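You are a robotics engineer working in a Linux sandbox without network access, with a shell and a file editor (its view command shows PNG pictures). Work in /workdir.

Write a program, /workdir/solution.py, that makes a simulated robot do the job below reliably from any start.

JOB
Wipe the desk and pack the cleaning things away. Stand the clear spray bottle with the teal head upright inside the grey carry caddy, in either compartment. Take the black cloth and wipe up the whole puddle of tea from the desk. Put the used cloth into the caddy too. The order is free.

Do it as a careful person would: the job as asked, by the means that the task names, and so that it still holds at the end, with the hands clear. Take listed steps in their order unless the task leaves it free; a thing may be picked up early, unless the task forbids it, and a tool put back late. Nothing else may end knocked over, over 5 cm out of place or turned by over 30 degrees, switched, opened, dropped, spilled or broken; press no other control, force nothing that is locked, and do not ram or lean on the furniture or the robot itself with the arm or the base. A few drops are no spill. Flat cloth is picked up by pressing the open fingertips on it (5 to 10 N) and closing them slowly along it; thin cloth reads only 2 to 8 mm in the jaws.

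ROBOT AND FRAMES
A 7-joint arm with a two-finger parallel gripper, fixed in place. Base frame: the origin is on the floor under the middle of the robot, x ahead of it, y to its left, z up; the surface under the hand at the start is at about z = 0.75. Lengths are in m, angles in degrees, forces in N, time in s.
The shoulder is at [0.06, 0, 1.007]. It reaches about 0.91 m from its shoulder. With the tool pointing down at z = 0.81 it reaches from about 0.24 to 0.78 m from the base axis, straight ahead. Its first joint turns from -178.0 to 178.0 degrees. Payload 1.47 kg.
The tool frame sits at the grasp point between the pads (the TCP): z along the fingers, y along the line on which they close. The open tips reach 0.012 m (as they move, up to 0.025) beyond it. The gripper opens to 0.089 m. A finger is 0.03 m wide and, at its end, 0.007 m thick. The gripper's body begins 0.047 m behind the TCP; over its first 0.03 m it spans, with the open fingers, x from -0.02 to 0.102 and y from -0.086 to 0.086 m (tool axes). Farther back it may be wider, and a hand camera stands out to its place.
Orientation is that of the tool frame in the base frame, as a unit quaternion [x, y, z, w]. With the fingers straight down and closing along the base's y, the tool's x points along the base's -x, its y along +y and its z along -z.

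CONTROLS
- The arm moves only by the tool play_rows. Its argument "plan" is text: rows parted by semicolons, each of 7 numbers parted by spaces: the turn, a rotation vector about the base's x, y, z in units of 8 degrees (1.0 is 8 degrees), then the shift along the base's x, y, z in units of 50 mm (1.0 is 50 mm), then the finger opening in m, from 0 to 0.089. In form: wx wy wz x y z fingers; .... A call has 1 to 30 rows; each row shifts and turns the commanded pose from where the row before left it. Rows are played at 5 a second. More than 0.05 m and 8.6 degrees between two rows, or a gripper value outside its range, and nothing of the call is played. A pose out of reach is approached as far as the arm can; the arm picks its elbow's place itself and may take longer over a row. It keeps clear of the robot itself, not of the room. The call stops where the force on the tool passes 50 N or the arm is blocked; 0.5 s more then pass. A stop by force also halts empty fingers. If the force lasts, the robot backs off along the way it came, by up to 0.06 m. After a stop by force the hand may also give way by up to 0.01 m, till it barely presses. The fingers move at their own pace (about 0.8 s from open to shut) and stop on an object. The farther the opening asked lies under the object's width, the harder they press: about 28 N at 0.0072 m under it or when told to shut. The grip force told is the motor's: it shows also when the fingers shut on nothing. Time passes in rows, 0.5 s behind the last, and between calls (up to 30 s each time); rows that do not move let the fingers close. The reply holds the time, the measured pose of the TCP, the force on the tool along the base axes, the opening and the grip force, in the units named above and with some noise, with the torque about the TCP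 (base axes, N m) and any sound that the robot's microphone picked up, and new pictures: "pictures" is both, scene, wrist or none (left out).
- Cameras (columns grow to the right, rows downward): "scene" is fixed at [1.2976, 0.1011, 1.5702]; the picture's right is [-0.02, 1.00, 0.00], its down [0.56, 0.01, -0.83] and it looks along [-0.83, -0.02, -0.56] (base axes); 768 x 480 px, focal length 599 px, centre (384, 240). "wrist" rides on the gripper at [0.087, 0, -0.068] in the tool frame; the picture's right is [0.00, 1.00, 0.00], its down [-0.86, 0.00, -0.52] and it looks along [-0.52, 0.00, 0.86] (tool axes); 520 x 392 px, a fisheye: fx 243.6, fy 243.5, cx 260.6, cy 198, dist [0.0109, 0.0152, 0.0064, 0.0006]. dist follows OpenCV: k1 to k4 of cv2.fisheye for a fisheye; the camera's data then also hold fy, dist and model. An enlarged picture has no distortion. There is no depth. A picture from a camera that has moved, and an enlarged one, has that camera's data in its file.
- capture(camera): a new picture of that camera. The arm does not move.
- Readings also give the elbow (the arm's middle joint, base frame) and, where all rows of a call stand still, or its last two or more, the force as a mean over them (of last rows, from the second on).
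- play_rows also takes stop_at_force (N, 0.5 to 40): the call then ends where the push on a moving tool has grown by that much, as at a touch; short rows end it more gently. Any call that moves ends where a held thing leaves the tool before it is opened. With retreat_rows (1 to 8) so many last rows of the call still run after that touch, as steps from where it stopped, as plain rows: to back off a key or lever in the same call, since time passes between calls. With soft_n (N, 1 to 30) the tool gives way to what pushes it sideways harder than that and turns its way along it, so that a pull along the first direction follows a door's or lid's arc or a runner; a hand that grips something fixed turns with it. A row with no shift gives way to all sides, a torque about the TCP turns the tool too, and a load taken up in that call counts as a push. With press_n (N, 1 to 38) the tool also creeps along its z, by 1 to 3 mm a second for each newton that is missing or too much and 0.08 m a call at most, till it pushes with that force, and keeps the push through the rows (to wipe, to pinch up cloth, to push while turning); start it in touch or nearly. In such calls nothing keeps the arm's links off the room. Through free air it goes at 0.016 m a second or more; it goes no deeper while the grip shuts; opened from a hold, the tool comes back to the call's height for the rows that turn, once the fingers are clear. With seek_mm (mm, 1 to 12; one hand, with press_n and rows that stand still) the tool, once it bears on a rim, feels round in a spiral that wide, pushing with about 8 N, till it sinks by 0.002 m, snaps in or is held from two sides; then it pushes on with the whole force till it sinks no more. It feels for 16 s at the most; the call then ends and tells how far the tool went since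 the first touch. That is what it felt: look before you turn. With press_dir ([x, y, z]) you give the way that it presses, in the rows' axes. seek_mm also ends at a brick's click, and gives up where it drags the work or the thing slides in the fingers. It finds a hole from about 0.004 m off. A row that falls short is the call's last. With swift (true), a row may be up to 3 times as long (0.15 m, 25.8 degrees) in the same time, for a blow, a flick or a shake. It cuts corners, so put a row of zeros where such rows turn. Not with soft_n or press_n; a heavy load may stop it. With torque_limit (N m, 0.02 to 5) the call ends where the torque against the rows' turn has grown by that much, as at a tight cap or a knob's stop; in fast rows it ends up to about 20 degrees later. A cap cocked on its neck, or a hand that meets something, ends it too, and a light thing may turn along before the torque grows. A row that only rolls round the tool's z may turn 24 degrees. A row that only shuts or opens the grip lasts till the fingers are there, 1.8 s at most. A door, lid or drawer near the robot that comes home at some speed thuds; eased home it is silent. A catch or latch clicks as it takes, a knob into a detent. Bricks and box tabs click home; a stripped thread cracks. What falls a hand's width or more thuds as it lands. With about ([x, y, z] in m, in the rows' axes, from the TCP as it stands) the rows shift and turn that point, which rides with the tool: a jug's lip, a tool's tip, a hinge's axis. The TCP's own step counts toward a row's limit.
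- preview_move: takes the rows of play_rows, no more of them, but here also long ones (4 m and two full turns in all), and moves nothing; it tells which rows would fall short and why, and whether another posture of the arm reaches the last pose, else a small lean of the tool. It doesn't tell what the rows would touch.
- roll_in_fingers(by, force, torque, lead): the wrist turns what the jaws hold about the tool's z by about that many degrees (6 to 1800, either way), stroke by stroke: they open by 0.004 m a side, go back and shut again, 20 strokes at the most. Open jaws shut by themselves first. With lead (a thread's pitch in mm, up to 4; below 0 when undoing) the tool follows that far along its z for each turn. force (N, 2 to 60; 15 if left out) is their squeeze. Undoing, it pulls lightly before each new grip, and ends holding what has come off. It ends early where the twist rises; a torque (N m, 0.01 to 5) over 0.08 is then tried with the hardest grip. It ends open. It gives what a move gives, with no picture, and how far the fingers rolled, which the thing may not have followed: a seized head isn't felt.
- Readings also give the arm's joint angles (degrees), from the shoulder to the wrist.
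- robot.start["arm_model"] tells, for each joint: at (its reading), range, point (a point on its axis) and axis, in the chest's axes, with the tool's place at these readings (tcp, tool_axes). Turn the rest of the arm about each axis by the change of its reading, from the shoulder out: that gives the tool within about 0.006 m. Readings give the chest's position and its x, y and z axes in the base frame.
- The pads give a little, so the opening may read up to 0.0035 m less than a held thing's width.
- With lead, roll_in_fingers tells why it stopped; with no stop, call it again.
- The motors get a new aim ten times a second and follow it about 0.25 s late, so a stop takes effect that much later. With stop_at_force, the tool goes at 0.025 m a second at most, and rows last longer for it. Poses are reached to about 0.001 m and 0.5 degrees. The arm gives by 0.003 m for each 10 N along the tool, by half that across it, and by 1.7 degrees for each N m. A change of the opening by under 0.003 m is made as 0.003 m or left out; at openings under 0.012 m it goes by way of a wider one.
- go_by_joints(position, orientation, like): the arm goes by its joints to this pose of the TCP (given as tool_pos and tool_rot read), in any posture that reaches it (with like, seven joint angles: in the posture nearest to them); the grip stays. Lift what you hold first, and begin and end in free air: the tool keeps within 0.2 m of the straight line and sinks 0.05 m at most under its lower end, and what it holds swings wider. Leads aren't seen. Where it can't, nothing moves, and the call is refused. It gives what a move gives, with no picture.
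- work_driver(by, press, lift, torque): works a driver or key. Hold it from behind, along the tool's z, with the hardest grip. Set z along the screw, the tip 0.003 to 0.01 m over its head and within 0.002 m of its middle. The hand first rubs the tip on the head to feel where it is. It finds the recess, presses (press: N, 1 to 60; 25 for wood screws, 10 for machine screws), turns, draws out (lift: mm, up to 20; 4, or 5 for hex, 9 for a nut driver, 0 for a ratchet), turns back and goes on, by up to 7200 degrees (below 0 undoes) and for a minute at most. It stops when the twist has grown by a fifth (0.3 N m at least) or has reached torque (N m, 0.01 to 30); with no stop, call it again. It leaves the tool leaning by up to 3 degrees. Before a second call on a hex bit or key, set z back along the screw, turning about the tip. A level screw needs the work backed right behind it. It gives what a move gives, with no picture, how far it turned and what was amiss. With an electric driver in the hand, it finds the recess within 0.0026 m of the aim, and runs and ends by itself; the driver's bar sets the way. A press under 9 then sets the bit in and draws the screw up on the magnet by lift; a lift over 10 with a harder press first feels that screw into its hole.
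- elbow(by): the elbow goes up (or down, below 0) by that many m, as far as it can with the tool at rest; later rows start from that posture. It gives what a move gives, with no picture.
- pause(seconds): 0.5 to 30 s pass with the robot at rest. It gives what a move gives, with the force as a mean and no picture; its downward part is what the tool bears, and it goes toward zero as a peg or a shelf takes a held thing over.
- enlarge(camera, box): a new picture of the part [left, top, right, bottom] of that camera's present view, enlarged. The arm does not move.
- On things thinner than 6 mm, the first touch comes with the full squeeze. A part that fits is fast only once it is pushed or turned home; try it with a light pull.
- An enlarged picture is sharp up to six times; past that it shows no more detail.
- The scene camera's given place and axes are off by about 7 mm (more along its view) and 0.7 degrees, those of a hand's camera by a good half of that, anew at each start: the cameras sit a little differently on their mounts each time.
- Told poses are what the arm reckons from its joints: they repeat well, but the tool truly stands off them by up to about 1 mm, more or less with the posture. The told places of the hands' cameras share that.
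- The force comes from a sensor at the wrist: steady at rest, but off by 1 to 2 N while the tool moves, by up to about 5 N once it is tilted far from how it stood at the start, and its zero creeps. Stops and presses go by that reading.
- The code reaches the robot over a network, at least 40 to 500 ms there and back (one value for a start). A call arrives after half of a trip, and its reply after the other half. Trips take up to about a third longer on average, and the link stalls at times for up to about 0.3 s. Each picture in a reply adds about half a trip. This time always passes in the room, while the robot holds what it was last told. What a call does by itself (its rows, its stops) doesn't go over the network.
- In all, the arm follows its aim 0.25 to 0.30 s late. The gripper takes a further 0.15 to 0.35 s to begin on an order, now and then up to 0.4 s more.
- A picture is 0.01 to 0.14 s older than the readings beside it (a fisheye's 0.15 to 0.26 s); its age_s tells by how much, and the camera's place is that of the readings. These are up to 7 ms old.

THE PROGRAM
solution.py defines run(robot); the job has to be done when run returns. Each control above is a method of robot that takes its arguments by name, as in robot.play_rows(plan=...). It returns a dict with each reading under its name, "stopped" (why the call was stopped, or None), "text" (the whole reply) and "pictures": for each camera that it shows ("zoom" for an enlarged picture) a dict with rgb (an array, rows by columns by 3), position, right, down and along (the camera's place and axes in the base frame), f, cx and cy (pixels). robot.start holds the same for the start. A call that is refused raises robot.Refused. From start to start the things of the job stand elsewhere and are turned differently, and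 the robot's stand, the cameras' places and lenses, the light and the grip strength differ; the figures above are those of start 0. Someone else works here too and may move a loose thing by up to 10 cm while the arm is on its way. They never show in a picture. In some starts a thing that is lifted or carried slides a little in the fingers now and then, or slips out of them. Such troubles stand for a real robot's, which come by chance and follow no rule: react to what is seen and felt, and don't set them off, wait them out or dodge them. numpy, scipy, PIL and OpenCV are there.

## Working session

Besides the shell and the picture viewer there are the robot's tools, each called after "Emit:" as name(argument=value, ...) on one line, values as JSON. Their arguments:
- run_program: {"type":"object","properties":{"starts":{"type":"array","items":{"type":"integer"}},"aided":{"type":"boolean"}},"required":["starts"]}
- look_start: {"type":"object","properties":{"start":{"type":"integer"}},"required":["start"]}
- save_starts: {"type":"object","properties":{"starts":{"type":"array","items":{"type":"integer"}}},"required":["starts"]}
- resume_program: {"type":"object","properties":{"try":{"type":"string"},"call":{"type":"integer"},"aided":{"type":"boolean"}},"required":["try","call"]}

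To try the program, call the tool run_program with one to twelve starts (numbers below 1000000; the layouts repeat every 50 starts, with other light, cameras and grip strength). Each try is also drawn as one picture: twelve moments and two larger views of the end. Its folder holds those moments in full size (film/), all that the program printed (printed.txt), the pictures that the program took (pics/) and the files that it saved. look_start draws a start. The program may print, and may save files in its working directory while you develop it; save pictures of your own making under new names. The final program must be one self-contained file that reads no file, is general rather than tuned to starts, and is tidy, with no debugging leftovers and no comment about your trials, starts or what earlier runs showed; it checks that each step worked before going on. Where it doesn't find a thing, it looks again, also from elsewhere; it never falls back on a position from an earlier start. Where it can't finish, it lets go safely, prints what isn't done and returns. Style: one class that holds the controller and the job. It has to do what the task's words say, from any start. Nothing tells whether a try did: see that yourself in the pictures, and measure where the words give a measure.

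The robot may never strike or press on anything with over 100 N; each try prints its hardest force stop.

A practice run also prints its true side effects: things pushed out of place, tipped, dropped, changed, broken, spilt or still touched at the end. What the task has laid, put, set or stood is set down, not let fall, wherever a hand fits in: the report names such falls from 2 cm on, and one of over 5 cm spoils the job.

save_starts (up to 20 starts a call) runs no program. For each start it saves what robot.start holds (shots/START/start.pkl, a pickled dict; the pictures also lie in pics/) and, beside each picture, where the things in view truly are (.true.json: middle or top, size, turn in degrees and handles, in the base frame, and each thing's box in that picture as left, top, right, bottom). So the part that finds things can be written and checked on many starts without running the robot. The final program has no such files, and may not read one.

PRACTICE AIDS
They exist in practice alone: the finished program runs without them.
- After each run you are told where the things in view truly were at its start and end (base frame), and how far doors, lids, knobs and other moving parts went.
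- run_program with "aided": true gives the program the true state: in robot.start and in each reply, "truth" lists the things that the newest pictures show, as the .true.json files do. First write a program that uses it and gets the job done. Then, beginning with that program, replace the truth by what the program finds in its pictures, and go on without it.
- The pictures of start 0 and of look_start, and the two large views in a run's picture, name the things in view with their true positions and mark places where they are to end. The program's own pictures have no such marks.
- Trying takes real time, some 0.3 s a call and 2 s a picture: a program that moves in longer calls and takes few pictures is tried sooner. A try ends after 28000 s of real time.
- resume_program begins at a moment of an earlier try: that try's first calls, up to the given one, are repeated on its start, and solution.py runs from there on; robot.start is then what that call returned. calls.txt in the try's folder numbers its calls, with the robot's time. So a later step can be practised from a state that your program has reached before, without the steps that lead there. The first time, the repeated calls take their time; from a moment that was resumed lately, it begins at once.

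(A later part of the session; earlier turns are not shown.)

```bash
cd /workdir && cat src/b_move.py
```

```text
    def __init__(self, robot):
        self.robot = robot
        self.now = robot.start
        self.heading = -math.copysign(180.0, self.now["joint angles"][6])
        self.grip = OPEN
        self.held = None
        self.taken_at = None
        self.troubled = self.cramped = False
        self.rim = self.rim_outline()
        self.head = self.head_parts()
        self.caddy = None
        self.bottle = None
        self.cloth = None
        self.tea = None
        self.free_side = 1

    # ------------------------------------------------------------------ moving

    @property
    def pose(self):
        """The measured pose; the heading runs on past 180 degrees, as the last joint does."""
        level = Rotation.from_quat(self.now["tool_rot"]) * Rotation.from_rotvec([math.pi, 0.0, 0.0])
        quaternion = level.as_quat()
        heading = self.heading + wrap(2 * heading_of(quaternion[[3, 2]]) - self.heading)
        roll, pitch, _ = (Rotation.from_matrix(turn(UP, -heading)) * level).as_rotvec(degrees=True)
        return pose_at(self.now["tool_pos"], heading, -pitch, roll)

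    def play(self, rows, **options):
        """Plays rows (turn in degrees, shift in m, opening) and tells why they stopped, if they did."""
        for first in range(0, len(rows), 30):
            batch = rows[first:first + 30]
            plan = ";".join(" ".join(f"{value:.5f}" for value in (*spin / 8.0, *shift / 0.05, opening))
                            for spin, shift, opening in batch)
            self.now = self.robot.play_rows(plan=plan, **options)
            self.heading += sum(spin[2] for spin, _, _ in batch) / 2
            self.heading = self.pose[3]
            if self.held and not self.holds(self.held):
                lost, self.held = self.held, None
                raise RuntimeError(f"the {lost} slipped out of the fingers")
            if self.now["stopped"]:
                return self.now["stopped"]
        return None

    @staticmethod
    def between(start, goal, step, degrees):
        count = max(np.linalg.norm(goal[:3] - start[:3]) / step, np.linalg.norm(goal[3:] - start[3:]) / degrees)
        return np.linspace(start, goal, max(math.ceil(count), 1) + 1)

    def rows_through(self, goals, step):
        rows, start = [], self.pose
        for goal in goals:
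            poses = self.between(start, goal, step, min(8.0, 250.0 * step))
            for one, other in zip(poses, poses[1:]):
                spin = Rotation.from_matrix(axes_of(other) @ axes_of(one).T).as_rotvec(degrees=True)
                rows.append((spin, other[:3] - one[:3], self.grip))
            start = goal
        return rows

    def rest(self, count):
        return [(np.zeros(3), np.zeros(3), self.grip)] * count

    def move(self, *goals, step=0.035, within=0.004):
        """Goes in straight lines through the goals and checks that the last was reached."""
        for _ in range(2):
            stopped = self.play(self.rows_through(goals, step) + self.rest(1))
            if stopped:
                raise RuntimeError(f"a move ended early: {stopped}")
            error = self.pose - goals[-1]
            if np.linalg.norm(error[:3]) < within and np.linalg.norm(error[3:]) < 400.0 * within:
                return
            goals = goals[-1:]
        self.cramped = True
        raise RuntimeError("the arm fell short of a pose")

    def feel(self, goal, force):
        """Goes slowly toward the goal and tells whether it touched something on the way."""
        return bool(self.play(self.rows_through([goal], 0.02), stop_at_force=force))

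    def rise(self, z):
        self.move(self.lifted(self.pose, z), step=0.02, within=0.012)

    def unwind(self):
        """Takes the arm out of a posture that hinders it."""
        home = SURVEY_POSES[0] if self.held is None else pose_at(SURVEY_POSES[0][:3], 0.0, self.pose[4])
        self.now = self.robot.go_by_joints(position=home[:3].tolist(), like=EASY_POSTURE,
                                           orientation=Rotation.from_matrix(axes_of(home)).as_quat().tolist())
        self.heading = 0.0

    def set_grip(self, *openings, **options):
        """Takes the fingers through these openings."""
        self.grip = openings[-1]
        return self.play([(np.zeros(3), np.zeros(3), opening) for opening in openings] + self.rest(3), **options)

    def holds(self, thing):
        least, most = HELD_OPENINGS[thing]
        return least < self.now["opening"] < most

    def let_go(self, opening):
        self.held = None
        self.set_grip(*np.linspace(self.now["opening"], opening, 5)[1:])

    # ------------------------------------------------------------------ planning

    @staticmethod
    def wrist_at(pose):
        """Where the forearm ends when the wrist's offset is turned toward the shoulder."""
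        fingers = axes_of(pose)[:, 2]
        inward = SHOULDER - pose[:3]
        inward -= (inward @ fingers) * fingers
        return pose[:3] - WRIST_BACK * fingers + WRIST_ASIDE * inward / (np.linalg.norm(inward) + 1e-9)

    def slack(self, pose):
        """How far the pose lies inside what the arm reaches with ease."""
        span = np.linalg.norm(self.wrist_at(pose) - SHOULDER)
        winding = abs(pose[3] - heading_of(pose[:3] - SHOULDER))
        return min(ARM_SPAN - span, span - 0.225, (125.0 - winding) * 0.002)

    def lifted(self, pose, z):
        """The pose at height z or above, drawn in where the arm doesn't reach straight up."""
        pose = at_height(pose, max(z, pose[2]))
        inward = -along(heading_of(pose[:3] - SHOULDER))
        for _ in range(30):
            if np.linalg.norm(self.wrist_at(pose) - SHOULDER) < ARM_SPAN - 0.006:
                break
            pose = shifted(pose, 0.01 * inward)
        return pose

    @staticmethod
    def facing(point, heading):
        """The same heading, wound to lie nearest to the direction from the shoulder to the point."""
        outward = heading_of(point - SHOULDER)
        return outward + wrap(heading - outward)

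    def in_caddy(self, x, y, z):
        return np.r_[self.caddy[:2], z] + x * along(self.caddy[2]) + y * along(self.caddy[2] + 90)

    def about_caddy(self, points):
        return (np.atleast_2d(points) - np.r_[self.caddy[:2], 0.0]) @ turn(UP, self.caddy[2])

    def caddy_distance(self, points):
        """Distance of points from the caddy's walls and from its divider with the handle."""
        x, y, z = np.abs(self.about_caddy(points)).T
        beyond = np.column_stack([x, y]) - CADDY_HALF + CADDY_CORNER
        outside = np.linalg.norm(np.maximum(beyond, 0.0), axis=1) + np.minimum(beyond.max(axis=1), 0.0) - CADDY_CORNER
        wall = 0.003 + np.clip(RIM_Z - z, 0.0, None) * 0.15
        walls = np.hypot(np.maximum(np.abs(outside + wall) - 0.003, 0.0), np.maximum(z - RIM_Z, 0.0))
        slope = (HANDLE_Z - RIM_Z) / (CADDY_HALF[0] - HANDLE_HALF)
        over = np.max([z - HANDLE_Z, x - CADDY_HALF[0],
                       (z - HANDLE_Z + slope * (x - HANDLE_HALF)) / math.hypot(1.0, slope)], axis=0)
        return np.minimum(walls, np.hypot(np.maximum(y - 0.006, 0.0), np.maximum(over, 0.0)))

    def room(self, pose, opening=None, load=(), mind_bottle=True):
        """The least gap between the hand, the arm or the load and the caddy or the bottle."""
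        half = (self.now["opening"] if opening is None else opening) / 2
        balls = [(0.087, 0.0, -0.075, 0.026), (-0.06, 0.0, -0.13, 0.025), (0.0, 0.0, -0.17, 0.045),
                 (0.0, 0.0, -0.24, 0.05)]
        for side in (-1, 1):
            balls += [(0.0, side * half, 0.008, 0.016), (0.0, side * (half + 0.005), -0.022, 0.018),
                      (0.0, side * (0.046 + 0.54 * half), -0.05, 0.016), (0.0, side * 0.03, -0.08, 0.032),
                      (0.0, side * 0.025, -0.125, 0.036)]
        balls = np.array(balls)
        centres = np.vstack([pose[:3] + balls[:, :3] @ axes_of(pose).T, np.linspace(self.wrist_at(pose), SHOULDER, 9),
                             *(pose[:3] - drop * UP for drop, _ in load)])
        radii = np.r_[balls[:, 3], np.full(9, 0.055), [radius for _, radius in load]]
        gaps = np.full(len(radii), 1.0)
        if self.caddy is not None:
            gaps = self.caddy_distance(centres)
        if self.bottle is not None and mind_bottle:
            run_on, radius, height = (0.0, 0.066, 0.256) if self.bottle["upright"] else (0.13, 0.14, 0.08)
            offset = centres - self.bottle["foot"] - run_on * along(self.bottle["heading"])
            gaps = np.minimum(gaps, np.hypot(np.maximum(np.hypot(offset[:, 0], offset[:, 1]) - radius, 0.0),
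                                             np.maximum(offset[:, 2] - height, 0.0)))
        return float((gaps - radii).min())

    def leg_cost(self, start, goal):
        """Length of a straight move, with penalties for passing close to things or to the end of reach."""
        poses = self.between(start, goal, 0.03, 15.0)[1:]
        slack = min(self.slack(pose) for pose in poses)
        room = min(self.room(pose, load=LOADS[self.held]) for pose in poses)
        return (np.linalg.norm(goal[:3] - start[:3]) + 0.001 * abs(goal[3] - start[3])
                + 300.0 * max(0.004 - slack, 0.0) + 100.0 * max(0.01 - room, 0.0) + 10.0 * max(0.06 - room, 0.0))

    def perches(self, pose, z):
        """Poses at height z from which a pose may be entered, or to which it may be left."""
        outward = heading_of(pose[:3] - SHOULDER)
        for back, share in ((0.0, 0.0), (0.0, 0.7), (0.08, 0.0), (0.08, 0.7), (0.18, 0.5)):
            perch = shifted(at_height(pose, max(z, pose[2])), -back * along(outward))
            perch[3] += share * (outward - pose[3])
            if self.slack(perch) > 0.004:
                yield perch

    def travel(self, goal):
        """Takes the hand and its load to the goal, over the caddy and the bottle where need be."""
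        start = self.pose
        routes = [(self.leg_cost(start, goal), [goal])]
        for z in (1.15, 1.24) if self.held else (1.10,):
            exits = [(self.leg_cost(start, perch), perch) for perch in self.perches(start, z)]
            entries = [(self.leg_cost(perch, goal), perch) for perch in self.perches(goal, z)]
            routes += [(cost + self.leg_cost(perch, goal), [perch, goal]) for cost, perch in exits]
            routes += [(out + self.leg_cost(one, other) + into, [one, other, goal])
                       for (out, one), (into, other) in itertools.product(exits, entries)]
        for pose in min(routes, key=lambda route: route[0])[1]:
            if np.abs((pose - self.pose) / [0.002, 0.002, 0.002, 1.0, 1.0, 1.0]).max() > 1.0:
                self.move(pose, step=0.03 if self.held else 0.04, within=0.012)

    def viewpoint(self, target, height, back=0.0):
        """A pose from which the hand camera, at this height, sees the target clear of fingers and load."""
        outward = heading_of(target - SHOULDER)
        if self.held:
            target = target - 0.24 * along(outward + 90)
        for retreat in np.arange(back, back + 0.5, 0.02):
            camera = np.r_[target[:2], height] - retreat * along(outward)
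            pose = pose_at(camera, outward, 20.0 + 0.6 * math.degrees(math.atan2(retreat, height - target[2])))
            pose[:3] -= axes_of(pose) @ [0.087, 0.0, -0.068]
            if self.slack(pose) > 0.02:
                return pose
        return SURVEY_POSES[0]
```

```bash
cd /workdir && cat src/c_see.py
```

```text
    # ------------------------------------------------------------------ pictures

    @staticmethod
    def project(view, points):
        offset = np.atleast_2d(points) - view["position"]
        x, y, z = offset @ view["right"], offset @ view["down"], offset @ view["along"]
        if view.get("model") == "fisheye":
            radius = np.hypot(x, y) + 1e-12
            angle = np.minimum(np.arctan2(radius, z), 1.6)
            scale = angle * np.polyval([*view["dist"][::-1], 1.0], angle ** 2) / radius
        else:
            scale = 1.0 / np.maximum(z, 1e-4)
        return np.column_stack([view["cx"] + view["f"] * x * scale,
                                view["cy"] + view.get("fy", view["f"]) * y * scale])

    @staticmethod
    def on_plane(view, pixels, z):
        """Where the rays of these pixels meet the level plane at height z."""
        pixels = np.atleast_2d(np.asarray(pixels, float))
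        x = (pixels[:, 0] - view["cx"]) / view["f"]
        y = (pixels[:, 1] - view["cy"]) / view.get("fy", view["f"])
        depth = np.ones_like(x)
        if view.get("model") == "fisheye":
            radius = np.hypot(x, y) + 1e-12
            angle = radius
            for _ in range(8):
                angle = radius / np.polyval([*view["dist"][::-1], 1.0], angle ** 2)
            x, y, depth = x * np.sin(angle) / radius, y * np.sin(angle) / radius, np.cos(angle)
        rays = np.outer(x, view["right"]) + np.outer(y, view["down"]) + np.outer(depth, view["along"])
        return view["position"] + rays * ((z - view["position"][2]) / np.minimum(rays[:, 2], -1e-3))[:, None]

    @staticmethod
    def sample(image, pixels):
        return ndimage.map_coordinates(image, pixels[:, ::-1].T, output=np.float32, order=1, cval=0.0)

    def paint(self, view, mask, points, origin=(0, 0), zoom=1.0):
        """Fills the outline of a convex body into a mask."""
        pixels = (self.project(view, points) - origin + 0.5) * zoom - 0.5
        hull = cv2.convexHull(np.round(np.clip(pixels, -4000, 4000) * 16).astype(np.int32))
        cv2.fillConvexPoly(mask, hull, 1, shift=4)

    def develop(self, picture):
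        """A picture with colours relative to the desk's, and a mask of what the hand leaves free."""
        view = dict(picture)
        rgb = cv2.GaussianBlur(view["rgb"].astype(np.float32), (0, 0), 0.7)
        blocked = np.zeros(rgb.shape[:2], np.uint8)
        if np.linalg.norm(view["position"] - self.pose[:3]) < 0.2:
            inner = self.now["opening"] / 2 - 0.003
            tip = 0.029 - 0.012 * (self.now["opening"] / OPEN) ** 2
            parts = [box((-0.04, 0.026), np.linspace(-0.07, 0.07, 7), (-0.10, -0.048))]
            for side in (-1, 1):
                parts.append(box((-0.018, 0.018), (side * inner, side * (inner + 0.015)), (-0.03, tip)))
                parts.append(box((-0.019, 0.019), (side * inner, side * (inner + 0.024)), (-0.05, tip - 0.035)))
                parts.append(box((-0.018, 0.018), (side * inner, side * (inner + 0.05)), (-0.08, tip - 0.066)))
            for part in parts:
                self.paint(view, blocked, self.pose[:3] + part @ axes_of(self.pose).T)
        if view.get("model") == "fisheye":
            rows, columns = np.indices(blocked.shape)
            blocked[np.hypot(columns - view["cx"], rows - view["cy"]) > 1.12 * view["f"]] = 1
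        free = blocked == 0
        rows, columns = np.nonzero(free[::4, ::4])
        colours = rgb[rows * 4, columns * 4]
        spots = self.on_plane(view, np.column_stack([columns, rows]) * 4, DESK_Z)
        on_desk = (np.abs(spots[:, 0] - 0.56) < 0.34) & (np.abs(spots[:, 1]) < 0.9)
        if on_desk.sum() > 200:
            colours = colours[on_desk]
        grey = colours.mean(axis=1)
        white = np.median(colours[grey >= 0.7 * np.percentile(grey, 97)], axis=0)
        view.update(colour=rgb / white, free=free.astype(np.float32))
        view["shade"] = np.log(view["colour"].mean(axis=2) + 0.05)
        return view

    def from_above(self, view, z, cell, area=WORK_AREA):
        """The picture laid onto the plane at height z: colours, seen cells, and each cell's place."""
        places = np.stack(np.meshgrid(np.arange(*area[0], cell), np.arange(*area[1], cell), [z],
                                      indexing="ij"), axis=-1)[:, :, 0]
        pixels = self.project(view, places.reshape(-1, 3)).astype(np.float32).reshape(*places.shape[:2], 2)
        colour = cv2.remap(view["colour"], pixels, None, cv2.INTER_LINEAR, borderMode=cv2.BORDER_REPLICATE)
        seen = cv2.remap(view["free"], pixels, None, cv2.INTER_LINEAR) > 0.99
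        return colour, seen, places

    @staticmethod
    def blobs(mask, least=1):
        """The connected parts of a mask, largest first."""
        count, labels, stats, _ = cv2.connectedComponentsWithStats(mask.astype(np.uint8))
        order = sorted(range(1, count), key=lambda label: -stats[label, cv2.CC_STAT_AREA])
        return [labels == label for label in order[:12] if stats[label, cv2.CC_STAT_AREA] >= least]

    # ------------------------------------------------------------------ finding things

    def see_tea(self, view):
        """The points of the puddle: a yellow patch with bare desk around it."""
        colour, seen, places = self.from_above(view, DESK_Z, 0.003)
        for blob in self.blobs(self.tea_coloured(colour) & seen, least=25):
            ring = ndimage.binary_dilation(blob, iterations=7) & ~ndimage.binary_dilation(blob, iterations=3)
            bare = (colour[ring].min(axis=1) > 0.55) & seen[ring]
            red, green, _ = np.median(colour[blob], axis=0)
            middle = places[blob].mean(axis=0)
            if bare.mean() > 0.7 and green > 0.82 * red and np.linalg.norm(middle - SHOULDER) < 0.82:
                return places[blob]
        return None

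    @staticmethod
    def tea_coloured(colour, least=0.14):
        red, green, blue = np.moveaxis(colour, -1, 0)
        return (red - blue > least * red) & (green - blue > 0.5 * least * red) & (green > 0.42) & (blue < 1.0)

    @staticmethod
    def cloth_coloured(colour, lightest=0.2):
        """Black with the cloth's bluish cast, and the deep shade in its folds."""
        dark = colour.max(axis=2) < lightest
        red, green, blue = np.moveaxis(cv2.GaussianBlur(colour * dark[..., None], (0, 0), 1.5), -1, 0)
        bluish = ndimage.binary_opening(dark & (blue > 1.12 * red) & (blue > 1.02 * green) & (green < red + 0.06))
        return ndimage.binary_dilation(bluish, iterations=6, mask=colour.max(axis=2) < 0.15)

    def see_cloth(self, view):
        """The cloth's points on the desk, a point well inside it, the heading of its length, and if it lies flat."""
        cell = 0.003
        colour, seen, places = self.from_above(view, DESK_Z, cell)
        mask = ndimage.binary_opening(ndimage.binary_closing(self.cloth_coloured(colour, 0.3) & seen), iterations=3)
        found = [blob for blob in self.blobs(mask, least=0.004 / cell ** 2) if places[blob][:, 0].mean() > DESK_EDGE]
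        if not found:
            return None
        blob = ndimage.binary_fill_holes(found[0])
        points = places[blob]
        depth = ndimage.distance_transform_edt(blob)[blob]
        core = points[depth > 0.6 * depth.max()]
        middle = core[np.argmin(np.linalg.norm(core - points.mean(axis=0), axis=1))]
        length = np.linalg.eigh(np.cov(points[:, :2].T))[1][:, 1]
        return {"points": points, "middle": middle, "heading": heading_of(length),
                "flat": len(points) * cell ** 2 > 0.07}

    def see_packed_cloth(self, view):
        """The cloth's visible area in the compartments (keys -1 and 1) and out over the rim (key 0)."""
        cell = 0.003
        colour, seen, places = self.from_above(view, RIM_Z, cell)
        local = self.about_caddy(places.reshape(-1, 3)).reshape(places.shape)
        beyond = (np.abs(local[..., :2]) - CADDY_HALF).max(axis=2)
        mask = ndimage.binary_closing(ndimage.binary_opening(self.cloth_coloured(colour) & seen, iterations=2), iterations=2)
        blob = next((blob for blob in self.blobs(mask) if beyond[blob].min() < -0.015), np.zeros_like(mask))
        sides = np.sign(local[blob][:, 1]) * (beyond[blob] < 0.012)
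        return {side: (sides == side).sum() * cell ** 2 for side in (-1, 0, 1)}

    @staticmethod
    def rim_outline():
        """Points round the outer edge of the caddy's rim, about its middle, and their outward normals."""
        points, normals = [], []
        half = CADDY_HALF - CADDY_CORNER
        for quarter, corner in enumerate(half * [(1, 1), (-1, 1), (-1, -1), (1, -1)]):
            for angle in (22.5, 45.0, 67.5):
                normals.append(along(90 * quarter + angle))
                points.append(np.r_[corner, 0.0] + CADDY_CORNER * normals[-1])
            for run_on in np.arange(0.0, 2 * half[quarter % 2] + 1e-6, 0.01):
                normals.append(along(90 * quarter + 90))
                points.append(np.r_[corner, 0.0] + CADDY_CORNER * normals[-1] + run_on * along(90 * quarter + 180))
        return np.array(points), np.array(normals)

    def rim_match(self, view, caddy):
        """For each rim point, how well a light band shows there and whether it is in view."""
        spin = turn(UP, caddy[2])
        points, normals = self.rim[0] @ spin.T + [caddy[0], caddy[1], RIM_Z], self.rim[1] @ spin.T
        pixels = self.project(view, np.vstack([points + offset * normals for offset in (-0.010, -0.003, 0.004)]))
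        inside, band, outside = self.sample(view["shade"], pixels).reshape(3, -1)
        seen = self.sample(view["free"], pixels).reshape(3, -1).min(axis=0) > 0.99
        seen &= (band > math.log(0.20)) | (outside > math.log(0.20))
        grey = (inside < math.log(0.75)) & (band > math.log(0.22))
        match = np.tanh((band - inside) / 0.15) + np.tanh(np.abs(outside - band) / 0.25)
        return 0.5 * match * grey * seen, seen

    def caddy_guesses(self, view):
        """Places (x, y, heading) at which straight edges line up with the caddy's four sides."""
        cell, size = 0.004, 121
        colour, seen, places = self.from_above(view, RIM_Z, cell)
        shade = cv2.GaussianBlur(np.log(colour.mean(axis=2) + 0.05), (0, 0), 0.8)
        slope = np.dstack(np.gradient(shade)) * ndimage.binary_erosion(seen, iterations=2)[..., None]
        bare = (seen & (shade > math.log(0.8))).astype(np.float32)
        ranked = []
        for heading in range(0, 180, 3):
            sides = along(heading)[:2], along(heading + 90)[:2]
            score = 0.0
            for k in (0, 1):
                edge = np.clip((np.abs(slope @ sides[k]) - np.abs(slope @ sides[1 - k])) / 0.05, 0.0, 1.0)
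                kernel = np.zeros((size, size), np.float32)
                for sign, run_on in itertools.product((-1, 1), np.arange(-0.85, 0.85, 0.02)):
                    spot = sign * (CADDY_HALF[k] - 0.003) * sides[k] + run_on * CADDY_HALF[1 - k] * sides[1 - k]
                    kernel[tuple(np.round(spot / cell).astype(int) + size // 2)] += 1.0
                image = edge.astype(np.float32) - cv2.erode(bare, np.ones((5, 5)))
                score = score + cv2.filter2D(image, -1, kernel / kernel.sum(), borderType=cv2.BORDER_CONSTANT)
            best = np.unravel_index(np.argmax(score), score.shape)
            ranked.append((score[best], np.r_[places[best][:2], heading]))
        guesses = []
        for _, guess in sorted(ranked, key=lambda entry: -entry[0]):
            if all(self.caddy_shift(guess, other) > 0.03 for other in guesses):
                guesses.append(guess)
        return guesses[:4]

    @staticmethod
    def caddy_shift(one, other):
        """About how far the caddy's ends travel between two of its places."""
        angle = abs(wrap(2 * (one[2] - other[2]))) / 2
        return float(np.hypot(*(one[:2] - other[:2])) + math.radians(angle) * CADDY_HALF[0])

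    def see_caddy(self, view, least=0.45):
        """The caddy's place (x, y, heading), if at least this share of its rim shows."""
        known = [] if self.caddy is None else [self.caddy]
        fits = [self.climb(lambda place: self.rim_match(view, place)[0].sum(), guess, (0.005, 0.005, 2.0))
                for guess in known + self.caddy_guesses(view)]
        caddy, _ = max(fits, key=lambda fit: fit[1])
        match, seen = self.rim_match(view, caddy)
        ends = np.abs(self.rim[1][:, 0]) > 0.7
        if match.mean() < least or min(match[ends].sum(), match[~ends].sum()) < 10 or match[seen].mean() < 0.65:
            return None
        if known:
            caddy[2] = self.caddy[2] + wrap(2 * (caddy[2] - self.caddy[2])) / 2
        return caddy

    @staticmethod
    def climb(score, start, steps):
        """A local maximum of score near start, and its value."""
        start, steps = np.asarray(start, float), np.asarray(steps, float)
        for scale in (1.0, 0.5):
            simplex = np.vstack([np.zeros(len(start)), np.eye(len(start))]) * scale
            result = optimize.minimize(lambda x: -score(start + x * steps), simplex[0], method="Nelder-Mead",
                                       options={"initial_simplex": simplex, "xatol": 0.05, "fatol": np.inf})
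            start = start + result.x * steps
        return start, -result.fun

    @staticmethod
    def head_parts():
        parts = [np.array([(x, y, z) for x, z in profile for y in (-HEAD_WIDTH / 2, HEAD_WIDTH / 2)])
                 for profile in HEAD_PROFILES]
        for radius, *heights in NECK_RINGS:
            parts.append(np.array([radius * along(angle) + z * UP for angle in range(0, 360, 30) for z in heights]))
        return parts

    def teal_patch(self, view):
        """The spray head's pixels as an enlarged cut-out; glare on the head counts neither way."""
        red, green, blue = np.moveaxis(view["colour"], -1, 0)
        tint = (green - red) / (green + 0.03)
        teal = ndimage.binary_opening((tint > 0.27) & (blue < 1.15 * green) & (blue > 0.72 * green) & (green > 0.07))
        gap = max(25, int(1.5 * math.sqrt(teal.sum())))
        for group in self.blobs(ndimage.maximum_filter(teal, gap)):
            parts = self.blobs(group & teal, least=15)
            blob = np.any([part for part in parts if part.sum() > 0.08 * parts[0].sum()], axis=0)
            if blob.sum() < 60 or np.percentile(tint[blob], 75) < 0.4:
                continue
            rows, columns = np.nonzero(blob)
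            if np.linalg.norm(self.on_plane(view, [columns.mean(), rows.mean()], DESK_Z + 0.12)[0, :2]) > 1.3:
                continue
            hull = np.zeros(blob.shape, np.uint8)
            cv2.fillConvexPoly(hull, cv2.convexHull(np.column_stack([columns, rows]).astype(np.int32)), 1)
            glare = ndimage.binary_fill_holes((hull > 0) & ((green - red > 0.03) | (green < 0.8)))
            size = max(np.ptp(rows), np.ptp(columns))
            top, left = max(rows.min() - size // 3, 0), max(columns.min() - size // 3, 0)
            window = np.s_[top:rows.max() + size // 3, left:columns.max() + size // 3]
            zoom = 110.0 / size
            mask, counted = (cv2.resize(image[window].astype(np.float32), None, fx=zoom, fy=zoom)
                             for image in (blob, blob | ((view["free"] > 0) & ~glare)))
            return {"view": view, "mask": mask, "counted": counted, "origin": (left, top), "zoom": zoom,
                    "middle": (columns.mean(), rows.mean())}
        return None

    def head_match(self, patch, foot, axes):
        """Overlap, from 0 to 1, of the teal pixels with the head of a bottle at this place."""
        drawn = np.zeros(patch["mask"].shape, np.uint8)
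        for part in self.head:
            self.paint(patch["view"], drawn, foot + part @ axes.T, patch["origin"], patch["zoom"])
        common = (drawn * patch["mask"]).sum()
        return common / ((drawn * patch["counted"]).sum() + patch["mask"].sum() - common)

    def see_standing_bottle(self, view, headings=range(0, 360, 45)):
        """The foot and the nozzle's heading of the bottle, if it shows upright on the desk."""
        patch = self.teal_patch(view)
        if patch is None:
            return None

        def score(place):
            return self.head_match(patch, np.r_[place[:2], DESK_Z], turn(UP, place[2]))

        middle = self.on_plane(view, patch["middle"], DESK_Z + HEAD_MIDDLE[2])[0]
        fits = [self.climb(score, np.r_[middle[:2], heading], (0.006, 0.006, 15.0)) for heading in headings]
        place, fit = max(fits, key=lambda entry: entry[1])
        return {"foot": np.r_[place[:2], DESK_Z], "heading": wrap(place[2]), "upright": True, "fit": fit} if fit > 0.68 else None

    def see_lying_bottle(self, view):
        """The foot, the heading from foot to head and the nozzle's direction, if the bottle shows lying on its side."""
        patch = self.teal_patch(view)
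        if patch is None:
            return None

        def lying(place, roll):
            axes = turn(UP, place[2]) @ turn((0.0, 1.0, 0.0), LYING_TILT) @ turn(UP, roll)
            return np.r_[place[:2], LYING_Z] - axes @ HEAD_MIDDLE, axes

        middle = self.on_plane(view, patch["middle"], LYING_Z)[0]
        fits = [(*self.climb(lambda place: self.head_match(patch, *lying(place, roll)), np.r_[middle[:2], heading],
                             (0.006, 0.006, 15.0)), roll) for heading in range(0, 360, 45) for roll in (-90.0, 90.0)]
        place, fit, roll = max(fits, key=lambda entry: entry[1])
        foot, axes = lying(place, roll)
        return {"foot": at_height(foot, DESK_Z), "heading": wrap(place[2]), "upright": False, "nozzle": axes[:, 0], "fit": fit} if fit > 0.68 else None

    def see_bottle(self, view):
        found = filter(None, (self.see_standing_bottle(view), self.see_lying_bottle(view)))
        return max(found, key=lambda bottle: bottle["fit"], default=None)
```

```bash
cd /workdir && cat src/d_job.py
```

```text
    # ------------------------------------------------------------------ looking

    def look(self):
        return self.develop(self.robot.capture(camera="wrist")["pictures"]["wrist"])

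    def search(self, see, name, *first):
        """What see finds in a picture taken from the poses given first, or else from elsewhere."""
        for pose in (*first, *SURVEY_POSES):
            self.travel(np.r_[pose[:4], self.pose[4:]] if self.held == "bottle" else pose)
            found = see(self.look())
            if found is not None:
                return found
        raise RuntimeError(f"the {name} was not found")

    def find_caddy(self):
        """Finds the caddy anew and tells whether it still stands where it was last seen."""
        first = [] if self.caddy is None else [self.viewpoint(self.in_caddy(0.0, 0.0, RIM_Z), 1.30)]
        before, self.caddy = self.caddy, self.search(self.see_caddy, "caddy", *first)
        return before is not None and self.caddy_shift(self.caddy, before) < 0.025

    def caddy_stayed(self):
        """Refines the caddy's place from close by; False if it doesn't show where it was."""
        caddy = self.see_caddy(self.look(), least=0.25)
        if caddy is None or self.caddy_shift(caddy, self.caddy) > 0.025:
            return False
        self.caddy = caddy
        return True

    def go_over_caddy(self, *stages):
        """Goes to the poses that the stages give for the caddy's place, looking at each whether it has been moved."""
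        confirmed = False
        for _ in range(ATTEMPTS):
            for stage in stages:
                self.travel(stage())
                if not (self.caddy_stayed() or confirmed):
                    break
            else:
                return
            confirmed = self.find_caddy()
        raise RuntimeError("the caddy's place stays uncertain")

    def find_cloth(self):
        """Looks at the cloth from above, and once more if it wasn't where it was last seen."""
        for _ in range(2):
            first = [] if self.cloth is None else [self.viewpoint(self.cloth["middle"], 1.30)]
            before, self.cloth = self.cloth, self.search(self.see_cloth, "cloth", *first)
            if before is not None and np.linalg.norm(self.cloth["middle"] - before["middle"]) < 0.05:
                return

    def find_bottle(self):
        """Looks at a standing bottle aslant, to tell the front of its head from the back, and at a lying one from above."""
        first = []
        if self.bottle is not None and self.bottle["upright"]:
            first = [self.viewpoint(self.bottle["foot"] + HEAD_MIDDLE[2] * UP, 1.30, back=0.2)]
        elif self.bottle is not None:
            first = [self.viewpoint(self.bottle["foot"] + HEAD_MIDDLE[2] * along(self.bottle["heading"]), 1.10)]
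        self.bottle = self.search(self.see_bottle, "bottle", *first)

    def survey(self):
        """Turns the hand camera to the desk and notes where the things are."""
        self.move(pose_at(SURVEY_POSES[0][:3], 0.0), step=0.04)
        self.move(SURVEY_POSES[0])
        view = self.look()
        self.caddy, self.bottle = self.see_caddy(view), self.see_standing_bottle(view)
        self.cloth, self.tea = self.see_cloth(view), self.see_tea(view)
        if self.caddy is None:
            self.find_caddy()
        if self.bottle is None:
            self.find_bottle()

    # ------------------------------------------------------------------ taking the cloth

    def clear_pose(self, points, headings, opening, reach=0.0):
        """A pose with the fingers near upright, in reach and well clear of things; earlier points are preferred."""
        def cost(option):
            rank, pose = option
            room = self.room(pose, opening) - reach
            slack = min(self.slack(pose), self.slack(shifted(pose, 0.1 * UP)))
            return (100.0 * max(0.015 - slack, 0.0) + 20.0 * max(0.04 - room, 0.0) + 100.0 * max(0.012 - room, 0.0)
                    + 0.01 * pose[4] + 0.001 * abs(pose[3] - heading_of(pose[:3] - SHOULDER)) + 0.03 * rank)

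        return min(((rank, pose_at(point, self.facing(point, heading), pitch)) for rank, point in enumerate(points)
                    for heading in headings for pitch in (0.0, 10.0, 20.0, 30.0)), key=cost)[1]

    @staticmethod
    def covered(points, by):
        """The share of the points that lie on or right beside the other points."""
        return float((spatial.cKDTree(by[:, :2]).query(points[::10, :2])[0] < 0.012).mean())

    def pinch(self, pose):
        """Presses the open fingertips on the cloth at the pose, gathers it between them and lifts it."""
        if not self.feel(shifted(pose, -0.017 * UP), 4.0):
            raise RuntimeError("the fingers did not reach the cloth")
        self.taken_at = self.pose
        for _ in range(8):
            self.grip = min(self.now["opening"], OPEN)
            self.play(self.rest(4), press_n=7.0)
            if not self.set_grip(*np.arange(self.grip - 0.0045, 0.012, -0.0045), SHUT, press_n=7.0):
                break
        if not self.holds("cloth"):
            raise RuntimeError("the pinch missed the cloth")
        self.held = "cloth"
        self.rise(pose[2] + CLOTH_HANG + 0.05)

    def pinch_on_desk(self):
        """The pose for taking the cloth near its middle: a flat one across its length, a heap any way."""
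        points, middle, heading = self.cloth["points"], self.cloth["middle"], self.cloth["heading"]
        spots = [middle + radius * along(angle) for radius in (0.03, 0.06) for angle in range(0, 360, 60)]
        spots = [spot for spot in spots if self.covered(spot[None], points)]
        return self.clear_pose(np.array([middle, *spots]) + 0.02 * UP,
                               heading + np.arange(0.0, 360.0, 180.0 if self.cloth["flat"] else 30.0), OPEN)

    def pinch_on_caddy(self, view):
        """The pose for taking the cloth where it hangs over the caddy's rim or handle, or None."""
        ridges = [(point - 0.003 * normal + RIM_Z * UP, normal) for point, normal in zip(*self.rim)]
        ridges += [(np.array([x, 0.0, HANDLE_Z]), along(90.0)) for x in np.arange(-0.07, 0.071, 0.01)]
        black = self.cloth_coloured(view["colour"]).astype(np.float32) * view["free"]
        options = []
        for local, normal in ridges:
            point, across = self.in_caddy(*local), self.caddy[2] + heading_of(normal)
            strip = point + box(np.linspace(-0.016, 0.016, 9), np.linspace(-0.04, 0.04, 9), [0.0]) @ turn(UP, across).T
            cover = self.sample(black, self.project(view, strip)).reshape(9, 9).min(axis=0).mean()
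            for flip, pitch in itertools.product((0.0, 180.0), (0.0, 15.0, 30.0)) if cover > 0.4 else ():
                pose = pose_at(point + 0.02 * UP, self.facing(point, across + flip), pitch)
                if self.slack(shifted(pose, 0.1 * UP)) > 0.01 and self.room(shifted(pose, 0.02 * UP), OPEN) > 0.008:
                    options.append((0.01 * pitch - cover, pose))
        return min(options, key=lambda option: option[0], default=(None, None))[1]

    def pick_cloth(self):
        self.set_grip(OPEN)
        for _ in range(ATTEMPTS):
            self.find_cloth()
            if np.abs(self.about_caddy(self.cloth["points"])[:, :2] / (CADDY_HALF + 0.1)).max(axis=1).min() < 1.0:
                self.find_caddy()
                pose = self.pinch_on_caddy(self.look())
                if pose is not None:
                    self.travel(shifted(pose, 0.08 * UP))
                    break
            pose = self.pinch_on_desk()
            if self.room(pose, OPEN) < 0.005:
                raise RuntimeError("there is no room to take the cloth")
            self.travel(at_height(pose, DESK_Z + 0.13))
            again = self.see_cloth(self.look())
            if again and (not self.cloth["flat"] or self.covered(again["points"], self.cloth["points"]) > 0.9):
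                break
        self.pinch(pose)

    # ------------------------------------------------------------------ wiping

    def wipe(self, tea):
        """Presses the cloth onto the tea and works outward in a spiral over all of it."""
        middle = tea.mean(axis=0)
        extent = np.linalg.norm(tea - middle, axis=1).max() + 0.005
        for _ in range(2):
            pose = self.clear_pose([middle + 0.03 * UP], range(-90, 91, 15), SHUT, reach=extent)
            self.travel(at_height(pose, DESK_Z + CLOTH_HANG + 0.07))
            if self.room(pose, SHUT) > extent + 0.11 or self.caddy_stayed():
                break
            self.find_caddy()
        self.travel(at_height(pose, DESK_Z + CLOTH_HANG + 0.07))
        self.move(at_height(pose, DESK_Z + 0.15), step=0.02)
        if not self.feel(at_height(pose, DESK_Z + 0.015), 4.0) or self.pose[2] > DESK_Z + 0.07:
            raise RuntimeError("the cloth did not come down on the desk")
        pose = at_height(pose, self.pose[2])
        spiral = [shifted(pose, min(extent, 0.02 * angle / 360) * along(angle))
                  for angle in np.arange(30.0, 360.0 * (extent / 0.02 + 1.0), 30.0)]
        spiral = [spot for spot in spiral if self.room(spot, SHUT) > 0.008]
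        stopped = self.play(self.rows_through([*spiral, pose], 0.015), press_n=6.0, press_dir=[0.0, 0.0, -1.0])
        if stopped:
            raise RuntimeError(f"the wiping ended early: {stopped}")
        self.rise(DESK_Z + CLOTH_HANG + 0.07)

    def tea_left(self):
        """The tea that still shows at the puddle's place or close round it, seen from beside it."""
        middle = self.tea.mean(axis=0)
        area = ((middle[0] - 0.13, middle[0] + 0.13), (middle[1] - 0.13, middle[1] + 0.13))
        outward = heading_of(middle - SHOULDER)
        for aside in (-0.20, -0.28, 0.20):
            spot = middle + aside * along(outward + 90) + (CLOTH_HANG + 0.09) * UP
            self.travel(pose_at(spot, outward, 10.0))
            colour, seen, places = self.from_above(self.look(), DESK_Z, 0.002, area)
            distance = spatial.cKDTree(self.tea).query(places)[0]
            left = ndimage.binary_opening(self.tea_coloured(colour, least=0.09) & seen & (distance < 0.035))
            if left.sum() >= 6:
                return places[left]
            if (seen & (colour.min(axis=2) > 0.45))[distance < 0.02].mean() > 0.97:
                return None
        raise RuntimeError("the puddle's place can't be seen")

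    def wipe_up(self):
        if self.tea is None:
            self.tea = self.search(self.see_tea, "puddle")
        if self.held != "cloth":
            self.pick_cloth()
        tea = self.tea
        for _ in range(ATTEMPTS):
            self.wipe(tea)
            tea = self.tea_left()
            if tea is None:
                return
        raise RuntimeError("some tea stays on the desk")

    # ------------------------------------------------------------------ packing the cloth

    def cloth_side(self):
        """The compartment (-1 or 1) that the cloth lies in, or None if it isn't wholly in one."""
        self.find_caddy()
        areas = self.see_packed_cloth(self.look())
        side = max((-1, 1), key=areas.get)
        return side if areas[side] > 0.003 and areas[0] + areas[-side] < 0.1 * areas[side] else None

    def bottle_side(self):
        """The compartment that the bottle was last seen standing in, or None."""
        if self.bottle is None or not self.bottle["upright"]:
            return None
        x, y, _ = self.about_caddy(self.bottle["foot"])[0]
        return int(np.sign(y)) if abs(x) < CADDY_HALF[0] - 0.04 and 0.02 < abs(y) < CADDY_HALF[1] - 0.03 else None

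    def cloth_spot(self, side):
        """The cost and the pose for setting the cloth down in one compartment."""
        options = []
        for flip, x, pitch, lean in itertools.product((0, 180), (0.0, -0.05, 0.05), (0.0, 15.0, 30.0),
                                                      (10.0, 0.0, -12.0, -25.0, -38.0)):
            point = self.in_caddy(x, side * 0.077, DESK_Z + 0.09)
            pose = pose_at(point, self.facing(point, self.caddy[2] + flip), pitch, lean * side * (1 if flip else -1))
            slack = min(self.slack(pose), self.slack(at_height(pose, RIM_Z + CLOTH_HANG + 0.02)))
            if slack < -0.05:
                continue
            while self.room(pose, 0.025) < 0.01 and pose[2] < 1.1:
                pose[2] += 0.01
            cost = (100.0 * max(0.012 - slack, 0.0) + 5.0 * (pose[2] - point[2]) + 0.003 * pitch + abs(x)
                    + 0.003 * abs(lean - 10.0) + 0.0005 * abs(pose[3] - heading_of(point - SHOULDER)))
            options.append((cost, pose))
        return min(options, key=lambda option: option[0], default=(math.inf, None))

    def side_for_cloth(self):
        if self.bottle_side():
            return -self.bottle_side()
        return min((-1, 1), key=lambda side: self.cloth_spot(side)[0] + self.bottle_spot(-side, 45.0)[0])

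    def lower_cloth(self):
        """Lowers the hanging cloth along the divider into one compartment and lets go there."""
        side, top = None, RIM_Z + CLOTH_HANG + 0.02

        def plan():
            nonlocal side
            side = self.side_for_cloth()
            if self.cloth_spot(side)[1] is None:
                raise RuntimeError("the caddy is out of reach")
            return at_height(self.cloth_spot(side)[1], top)

        self.go_over_caddy(plan)
        pose = self.cloth_spot(side)[1]
        leaning = shifted(at_height(pose, top), -0.035 * side * along(self.caddy[2] + 90))
        self.move(leaning, at_height(leaning, HANDLE_Z + 0.06), at_height(pose, HANDLE_Z + 0.03), step=0.015)
        self.feel(pose, 6.0)
        self.let_go(self.now["opening"] + 0.02)
        self.rise(HANDLE_Z + 0.09)
        self.set_grip(OPEN)

    def pack_cloth(self):
        if self.held != "cloth":
            if self.cloth_side():
                return
            self.pick_cloth()
        self.lower_cloth()
        if not self.cloth_side():
            raise RuntimeError("the cloth doesn't lie wholly in a compartment")

    # ------------------------------------------------------------------ the bottle

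    def head_grasp(self):
        """A pose with the head between the pads. Where a square hold is out of reach it is
        askew, and the closing jaws turn the bottle on its foot."""
        options = []
        foot, heading = self.bottle["foot"], self.bottle["heading"]
        for flip, pitch, skew in itertools.product((0, 180), (45.0, 55.0, 65.0), np.arange(-48.0, 49.0, 4.0)):
            point = foot + HEAD_GRIP_Z * UP + (0.022 * along(heading) if flip else 0.0)
            pose = pose_at(point, self.facing(point, heading + flip + skew), pitch)
            if min(self.slack(pose), self.slack(shifted(pose, 0.025 * UP))) > 0.012:
                options.append((abs(skew) + 1.5 * pitch + 0.2 * flip, pose))
        for _, pose in sorted(options, key=lambda option: option[0]):
            if self.room(pose, OPEN, mind_bottle=False) > 0.01:
                return pose
        raise RuntimeError("the bottle is out of reach")

    def confirm_bottle(self):
        """Refines the bottle's place from close by; it must show where it was."""
        before = self.bottle
        self.bottle = self.see_standing_bottle(self.look(), before["heading"] + np.array([-20.0, 20.0])) or before
        if (self.bottle is before or np.linalg.norm(self.bottle["foot"] - before["foot"]) > 0.02
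                or abs(wrap(self.bottle["heading"] - before["heading"])) > 25.0):
            raise RuntimeError("the bottle isn't where it was")

    def pick_bottle(self):
        """Closes in on the head in stages, with a look at each, and lifts the bottle by it."""
        self.set_grip(OPEN)
        grasp = self.head_grasp()
        self.travel(backed(grasp, 0.11))
        for back in (0.06, 0.0):
            self.confirm_bottle()
            grasp = self.head_grasp()
            self.move(backed(grasp, 0.06), backed(grasp, back), step=0.015)
        self.confirm_bottle()
        self.clasp_bottle(grasp, "bottle")
        self.move(shifted(grasp, 0.025 * UP), self.lifted(grasp, grasp[2] + 0.08), step=0.015, within=0.012)

    def clasp_bottle(self, grasp, part):
        self.set_grip(*np.arange(self.grip - 0.007, HELD_OPENINGS[part][0], -0.007), SHUT)
        if not self.holds(part):
            raise RuntimeError("the jaws missed the bottle")
        self.bottle, self.held, self.taken_at = None, part, grasp

    def collar_grasp(self):
        """A pose with the toppled bottle's collar between the pads and clear of the trigger, or None."""
        heading = self.bottle["heading"]
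        point = self.bottle["foot"] + COLLAR_Z * along(heading) - 0.006 * self.bottle["nozzle"] + 0.031 * UP
        for pitch, flip in itertools.product((8.0, 20.0, 32.0, 45.0), (0, 180)):
            pose = pose_at(point, self.facing(point, heading + flip), pitch)
            room = min(self.room(backed(pose, back), COLLAR_OPENING, mind_bottle=False) for back in (0.0, 0.06))
            if room > 0.005 and min(self.slack(pose), self.slack(backed(pose, 0.1))) > 0.01:
                return pose
        return None

    def pull_bottle(self):
        """Presses the fingertips on the toppled bottle's body and draws it toward the free spot."""
        point = self.bottle["foot"] + 0.06 * along(self.bottle["heading"]) + 2 * BODY_HALF_DEPTH * UP
        self.bottle = None
        pose = self.clear_pose([point], heading_of(point - SHOULDER) + np.arange(-60.0, 61.0, 30.0), 0.03)
        if self.slack(pose) < 0.0 or self.room(pose, 0.03) < 0.0:
            raise RuntimeError("the toppled bottle is out of reach")
        self.set_grip(0.03)
        self.travel(shifted(pose, 0.08 * UP))
        self.feel(pose, 5.0)
        goal = shifted(self.pose, 0.12 * along(heading_of(FREE_SPOT - point)))
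        self.play(self.rest(4) + self.rows_through([goal], 0.01), press_n=12.0, press_dir=[0.0, 0.0, -1.0])

    def lift_toppled_bottle(self, grasp):
        """Takes the bottle to the free spot and stands it up there, or lays it handier for the next try."""
        reverse = abs(wrap(grasp[3] - self.bottle["heading"])) > 90.0
        self.travel(backed(grasp, 0.12))
        self.move(backed(grasp, 0.04), step=0.02)
        self.feel(grasp, 4.0)
        self.clasp_bottle(self.pose, "toppled bottle")
        self.rise(DESK_Z + 0.26)
        heading = heading_of(FREE_SPOT - SHOULDER) + (math.copysign(115.0, grasp[3]) if reverse else 0.0)
        pose = pose_at(FREE_SPOT + 0.26 * UP, heading, grasp[4])
        self.travel(pose)
        if reverse or grasp[4] > 10.0:
            self.feel(at_height(pose, self.taken_at[2]), 12.0)
            self.let_go(COLLAR_OPENING)
        else:
            self.swing_upright(pose)

    def swing_upright(self, pose):
        """Tilts the hand till the bottle hangs straight and sets it down. The bottle sags between
        the fingertips, so on the way the height at which its foot touches tells how much tilt is left."""
        pose[4] += 25.0
        self.move(pose, step=0.02, within=0.012)
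        self.feel(at_height(pose, DESK_Z + 0.08), 2.5)
        share = min((backed(self.pose, -0.02)[2] - DESK_Z) / math.hypot(COLLAR_Z, BODY_HALF_DEPTH), 1.0)
        upright = pose.copy()
        upright[4] += math.degrees(math.acos(share) + math.atan2(BODY_HALF_DEPTH, COLLAR_Z))
        self.move(pose, upright, step=0.02, within=0.012)
        if not self.feel(at_height(upright, DESK_Z + COLLAR_Z - 0.03), 2.5):
            raise RuntimeError("the bottle did not come down on the desk")
        self.let_go(COLLAR_OPENING)
        self.move(shifted(self.pose, -0.08 * along(pose[3]) - 0.01 * UP), step=0.015, within=0.012)

    def raise_bottle(self):
        """Works on the bottle till it is seen standing."""
        for _ in range(ATTEMPTS):
            if self.bottle["upright"]:
                return
            self.set_grip(COLLAR_OPENING)
            self.find_bottle()
            if not self.bottle["upright"]:
                grasp = self.collar_grasp()
                if grasp is None:
                    self.pull_bottle()
                else:
                    self.lift_toppled_bottle(grasp)
                self.rise(1.12)
                self.find_bottle()
        raise RuntimeError("the bottle doesn't stay upright")

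    def bottle_spot(self, side, pitch):
        """The cost and the hand's pose for standing the bottle in one compartment."""
        options = []
        for flip, x, skew in itertools.product((0, 180), (0.0, -0.04, 0.04, -0.075, 0.075), (0, -12, 12, -24, 24)):
            point = self.in_caddy(x, side * 0.056, DESK_Z + 0.004 + HEAD_GRIP_Z)
            pose = pose_at(point, self.facing(point, self.caddy[2] + flip + skew), pitch)
            slack = min(self.slack(pose), self.slack(shifted(pose, 0.15 * UP)))
            options.append((100.0 * max(0.012 - slack, 0.0) + 3.0 * max(0.07 - slack, 0.0) + abs(x)
                            + 0.01 * abs(skew), pose))
        return min(options, key=lambda option: option[0])

    def lower_bottle(self):
        """Stands the held bottle on the floor of the free compartment and lets go there."""
        def spot():
            return self.bottle_spot(self.free_side, self.taken_at[4])[1]

        self.go_over_caddy(lambda: self.lifted(spot(), 1.235), lambda: shifted(spot(), 0.15 * UP))
        pose = spot()
        self.move(shifted(pose, 0.15 * UP), step=0.02)
        if not self.feel(shifted(pose, -0.025 * UP), 3.0) or self.pose[2] > pose[2] + 0.045:
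            raise RuntimeError("the bottle did not come down on the caddy's floor")
        self.let_go(0.07)
        self.bottle = {"foot": at_height(pose, DESK_Z)[:3], "heading": pose[3], "upright": True}
        self.move(shifted(backed(self.pose, 0.03), 0.08 * UP), step=0.02, within=0.012)

    def bottle_packed(self):
        """Looks whether the bottle stands in the caddy, and notes which compartment the cloth leaves free."""
        self.find_caddy()
        areas = self.see_packed_cloth(self.look())
        self.free_side = min((-1, 1), key=lambda side: (areas[side] > 0.2 * areas[-side] + 0.001,
                                                        self.bottle_spot(side, 45.0)[0]))
        self.find_bottle()
        return self.bottle_side() is not None

    def pack_bottle(self):
        if self.held != "bottle":
            self.put_back()
            if self.bottle_packed():
                return
            self.raise_bottle()
            self.pick_bottle()
        self.lower_bottle()
        if not self.bottle_packed():
            raise RuntimeError("the bottle doesn't stand in a compartment")

    # ------------------------------------------------------------------ the job

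    def put_back(self):
        """Sets what the hand holds down where it was taken."""
        if self.held:
            self.travel(self.lifted(self.taken_at, self.taken_at[2] + (0.25 if self.held == "cloth" else 0.05)))
            self.feel(shifted(self.taken_at, -0.01 * UP), 3.0)
            self.let_go(OPEN)
            self.rise(self.pose[2] + 0.1)

    def recover(self):
        """Takes the hand up and out of a step that went wrong."""
        if not self.held and self.grip == SHUT:
            self.let_go(min(self.now["opening"] + 0.03, OPEN))
        if self.cramped:
            self.cramped = False
            self.play(self.rows_through([self.lifted(self.pose, 1.27 if self.held else 1.15)], 0.02))
            self.unwind()
        self.rise(1.15)
        self.troubled = False

    def persist(self, step):
        """Tries a step till it works, and tells whether it did."""
        for _ in range(ATTEMPTS):
            try:
                if self.troubled:
                    self.recover()
                step()
                return True
            except (RuntimeError, self.robot.Refused) as trouble:
                print(f"{step.__name__}: {trouble}")
                self.troubled = True
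        return False

    def withdraw(self):
        self.put_back()
        self.travel(SURVEY_POSES[0])

    def run(self):
        self.persist(self.survey)
        steps = {"wiping up the tea": self.wipe_up, "packing the cloth": self.pack_cloth,
                 "packing the bottle": self.pack_bottle, "clearing the hand": self.withdraw}
        undone = [name for name, step in steps.items() if not self.persist(step)]
        print("Not done: " + ", ".join(undone) if undone else "Done.")


def run(robot):
    DeskJob(robot).run()
```

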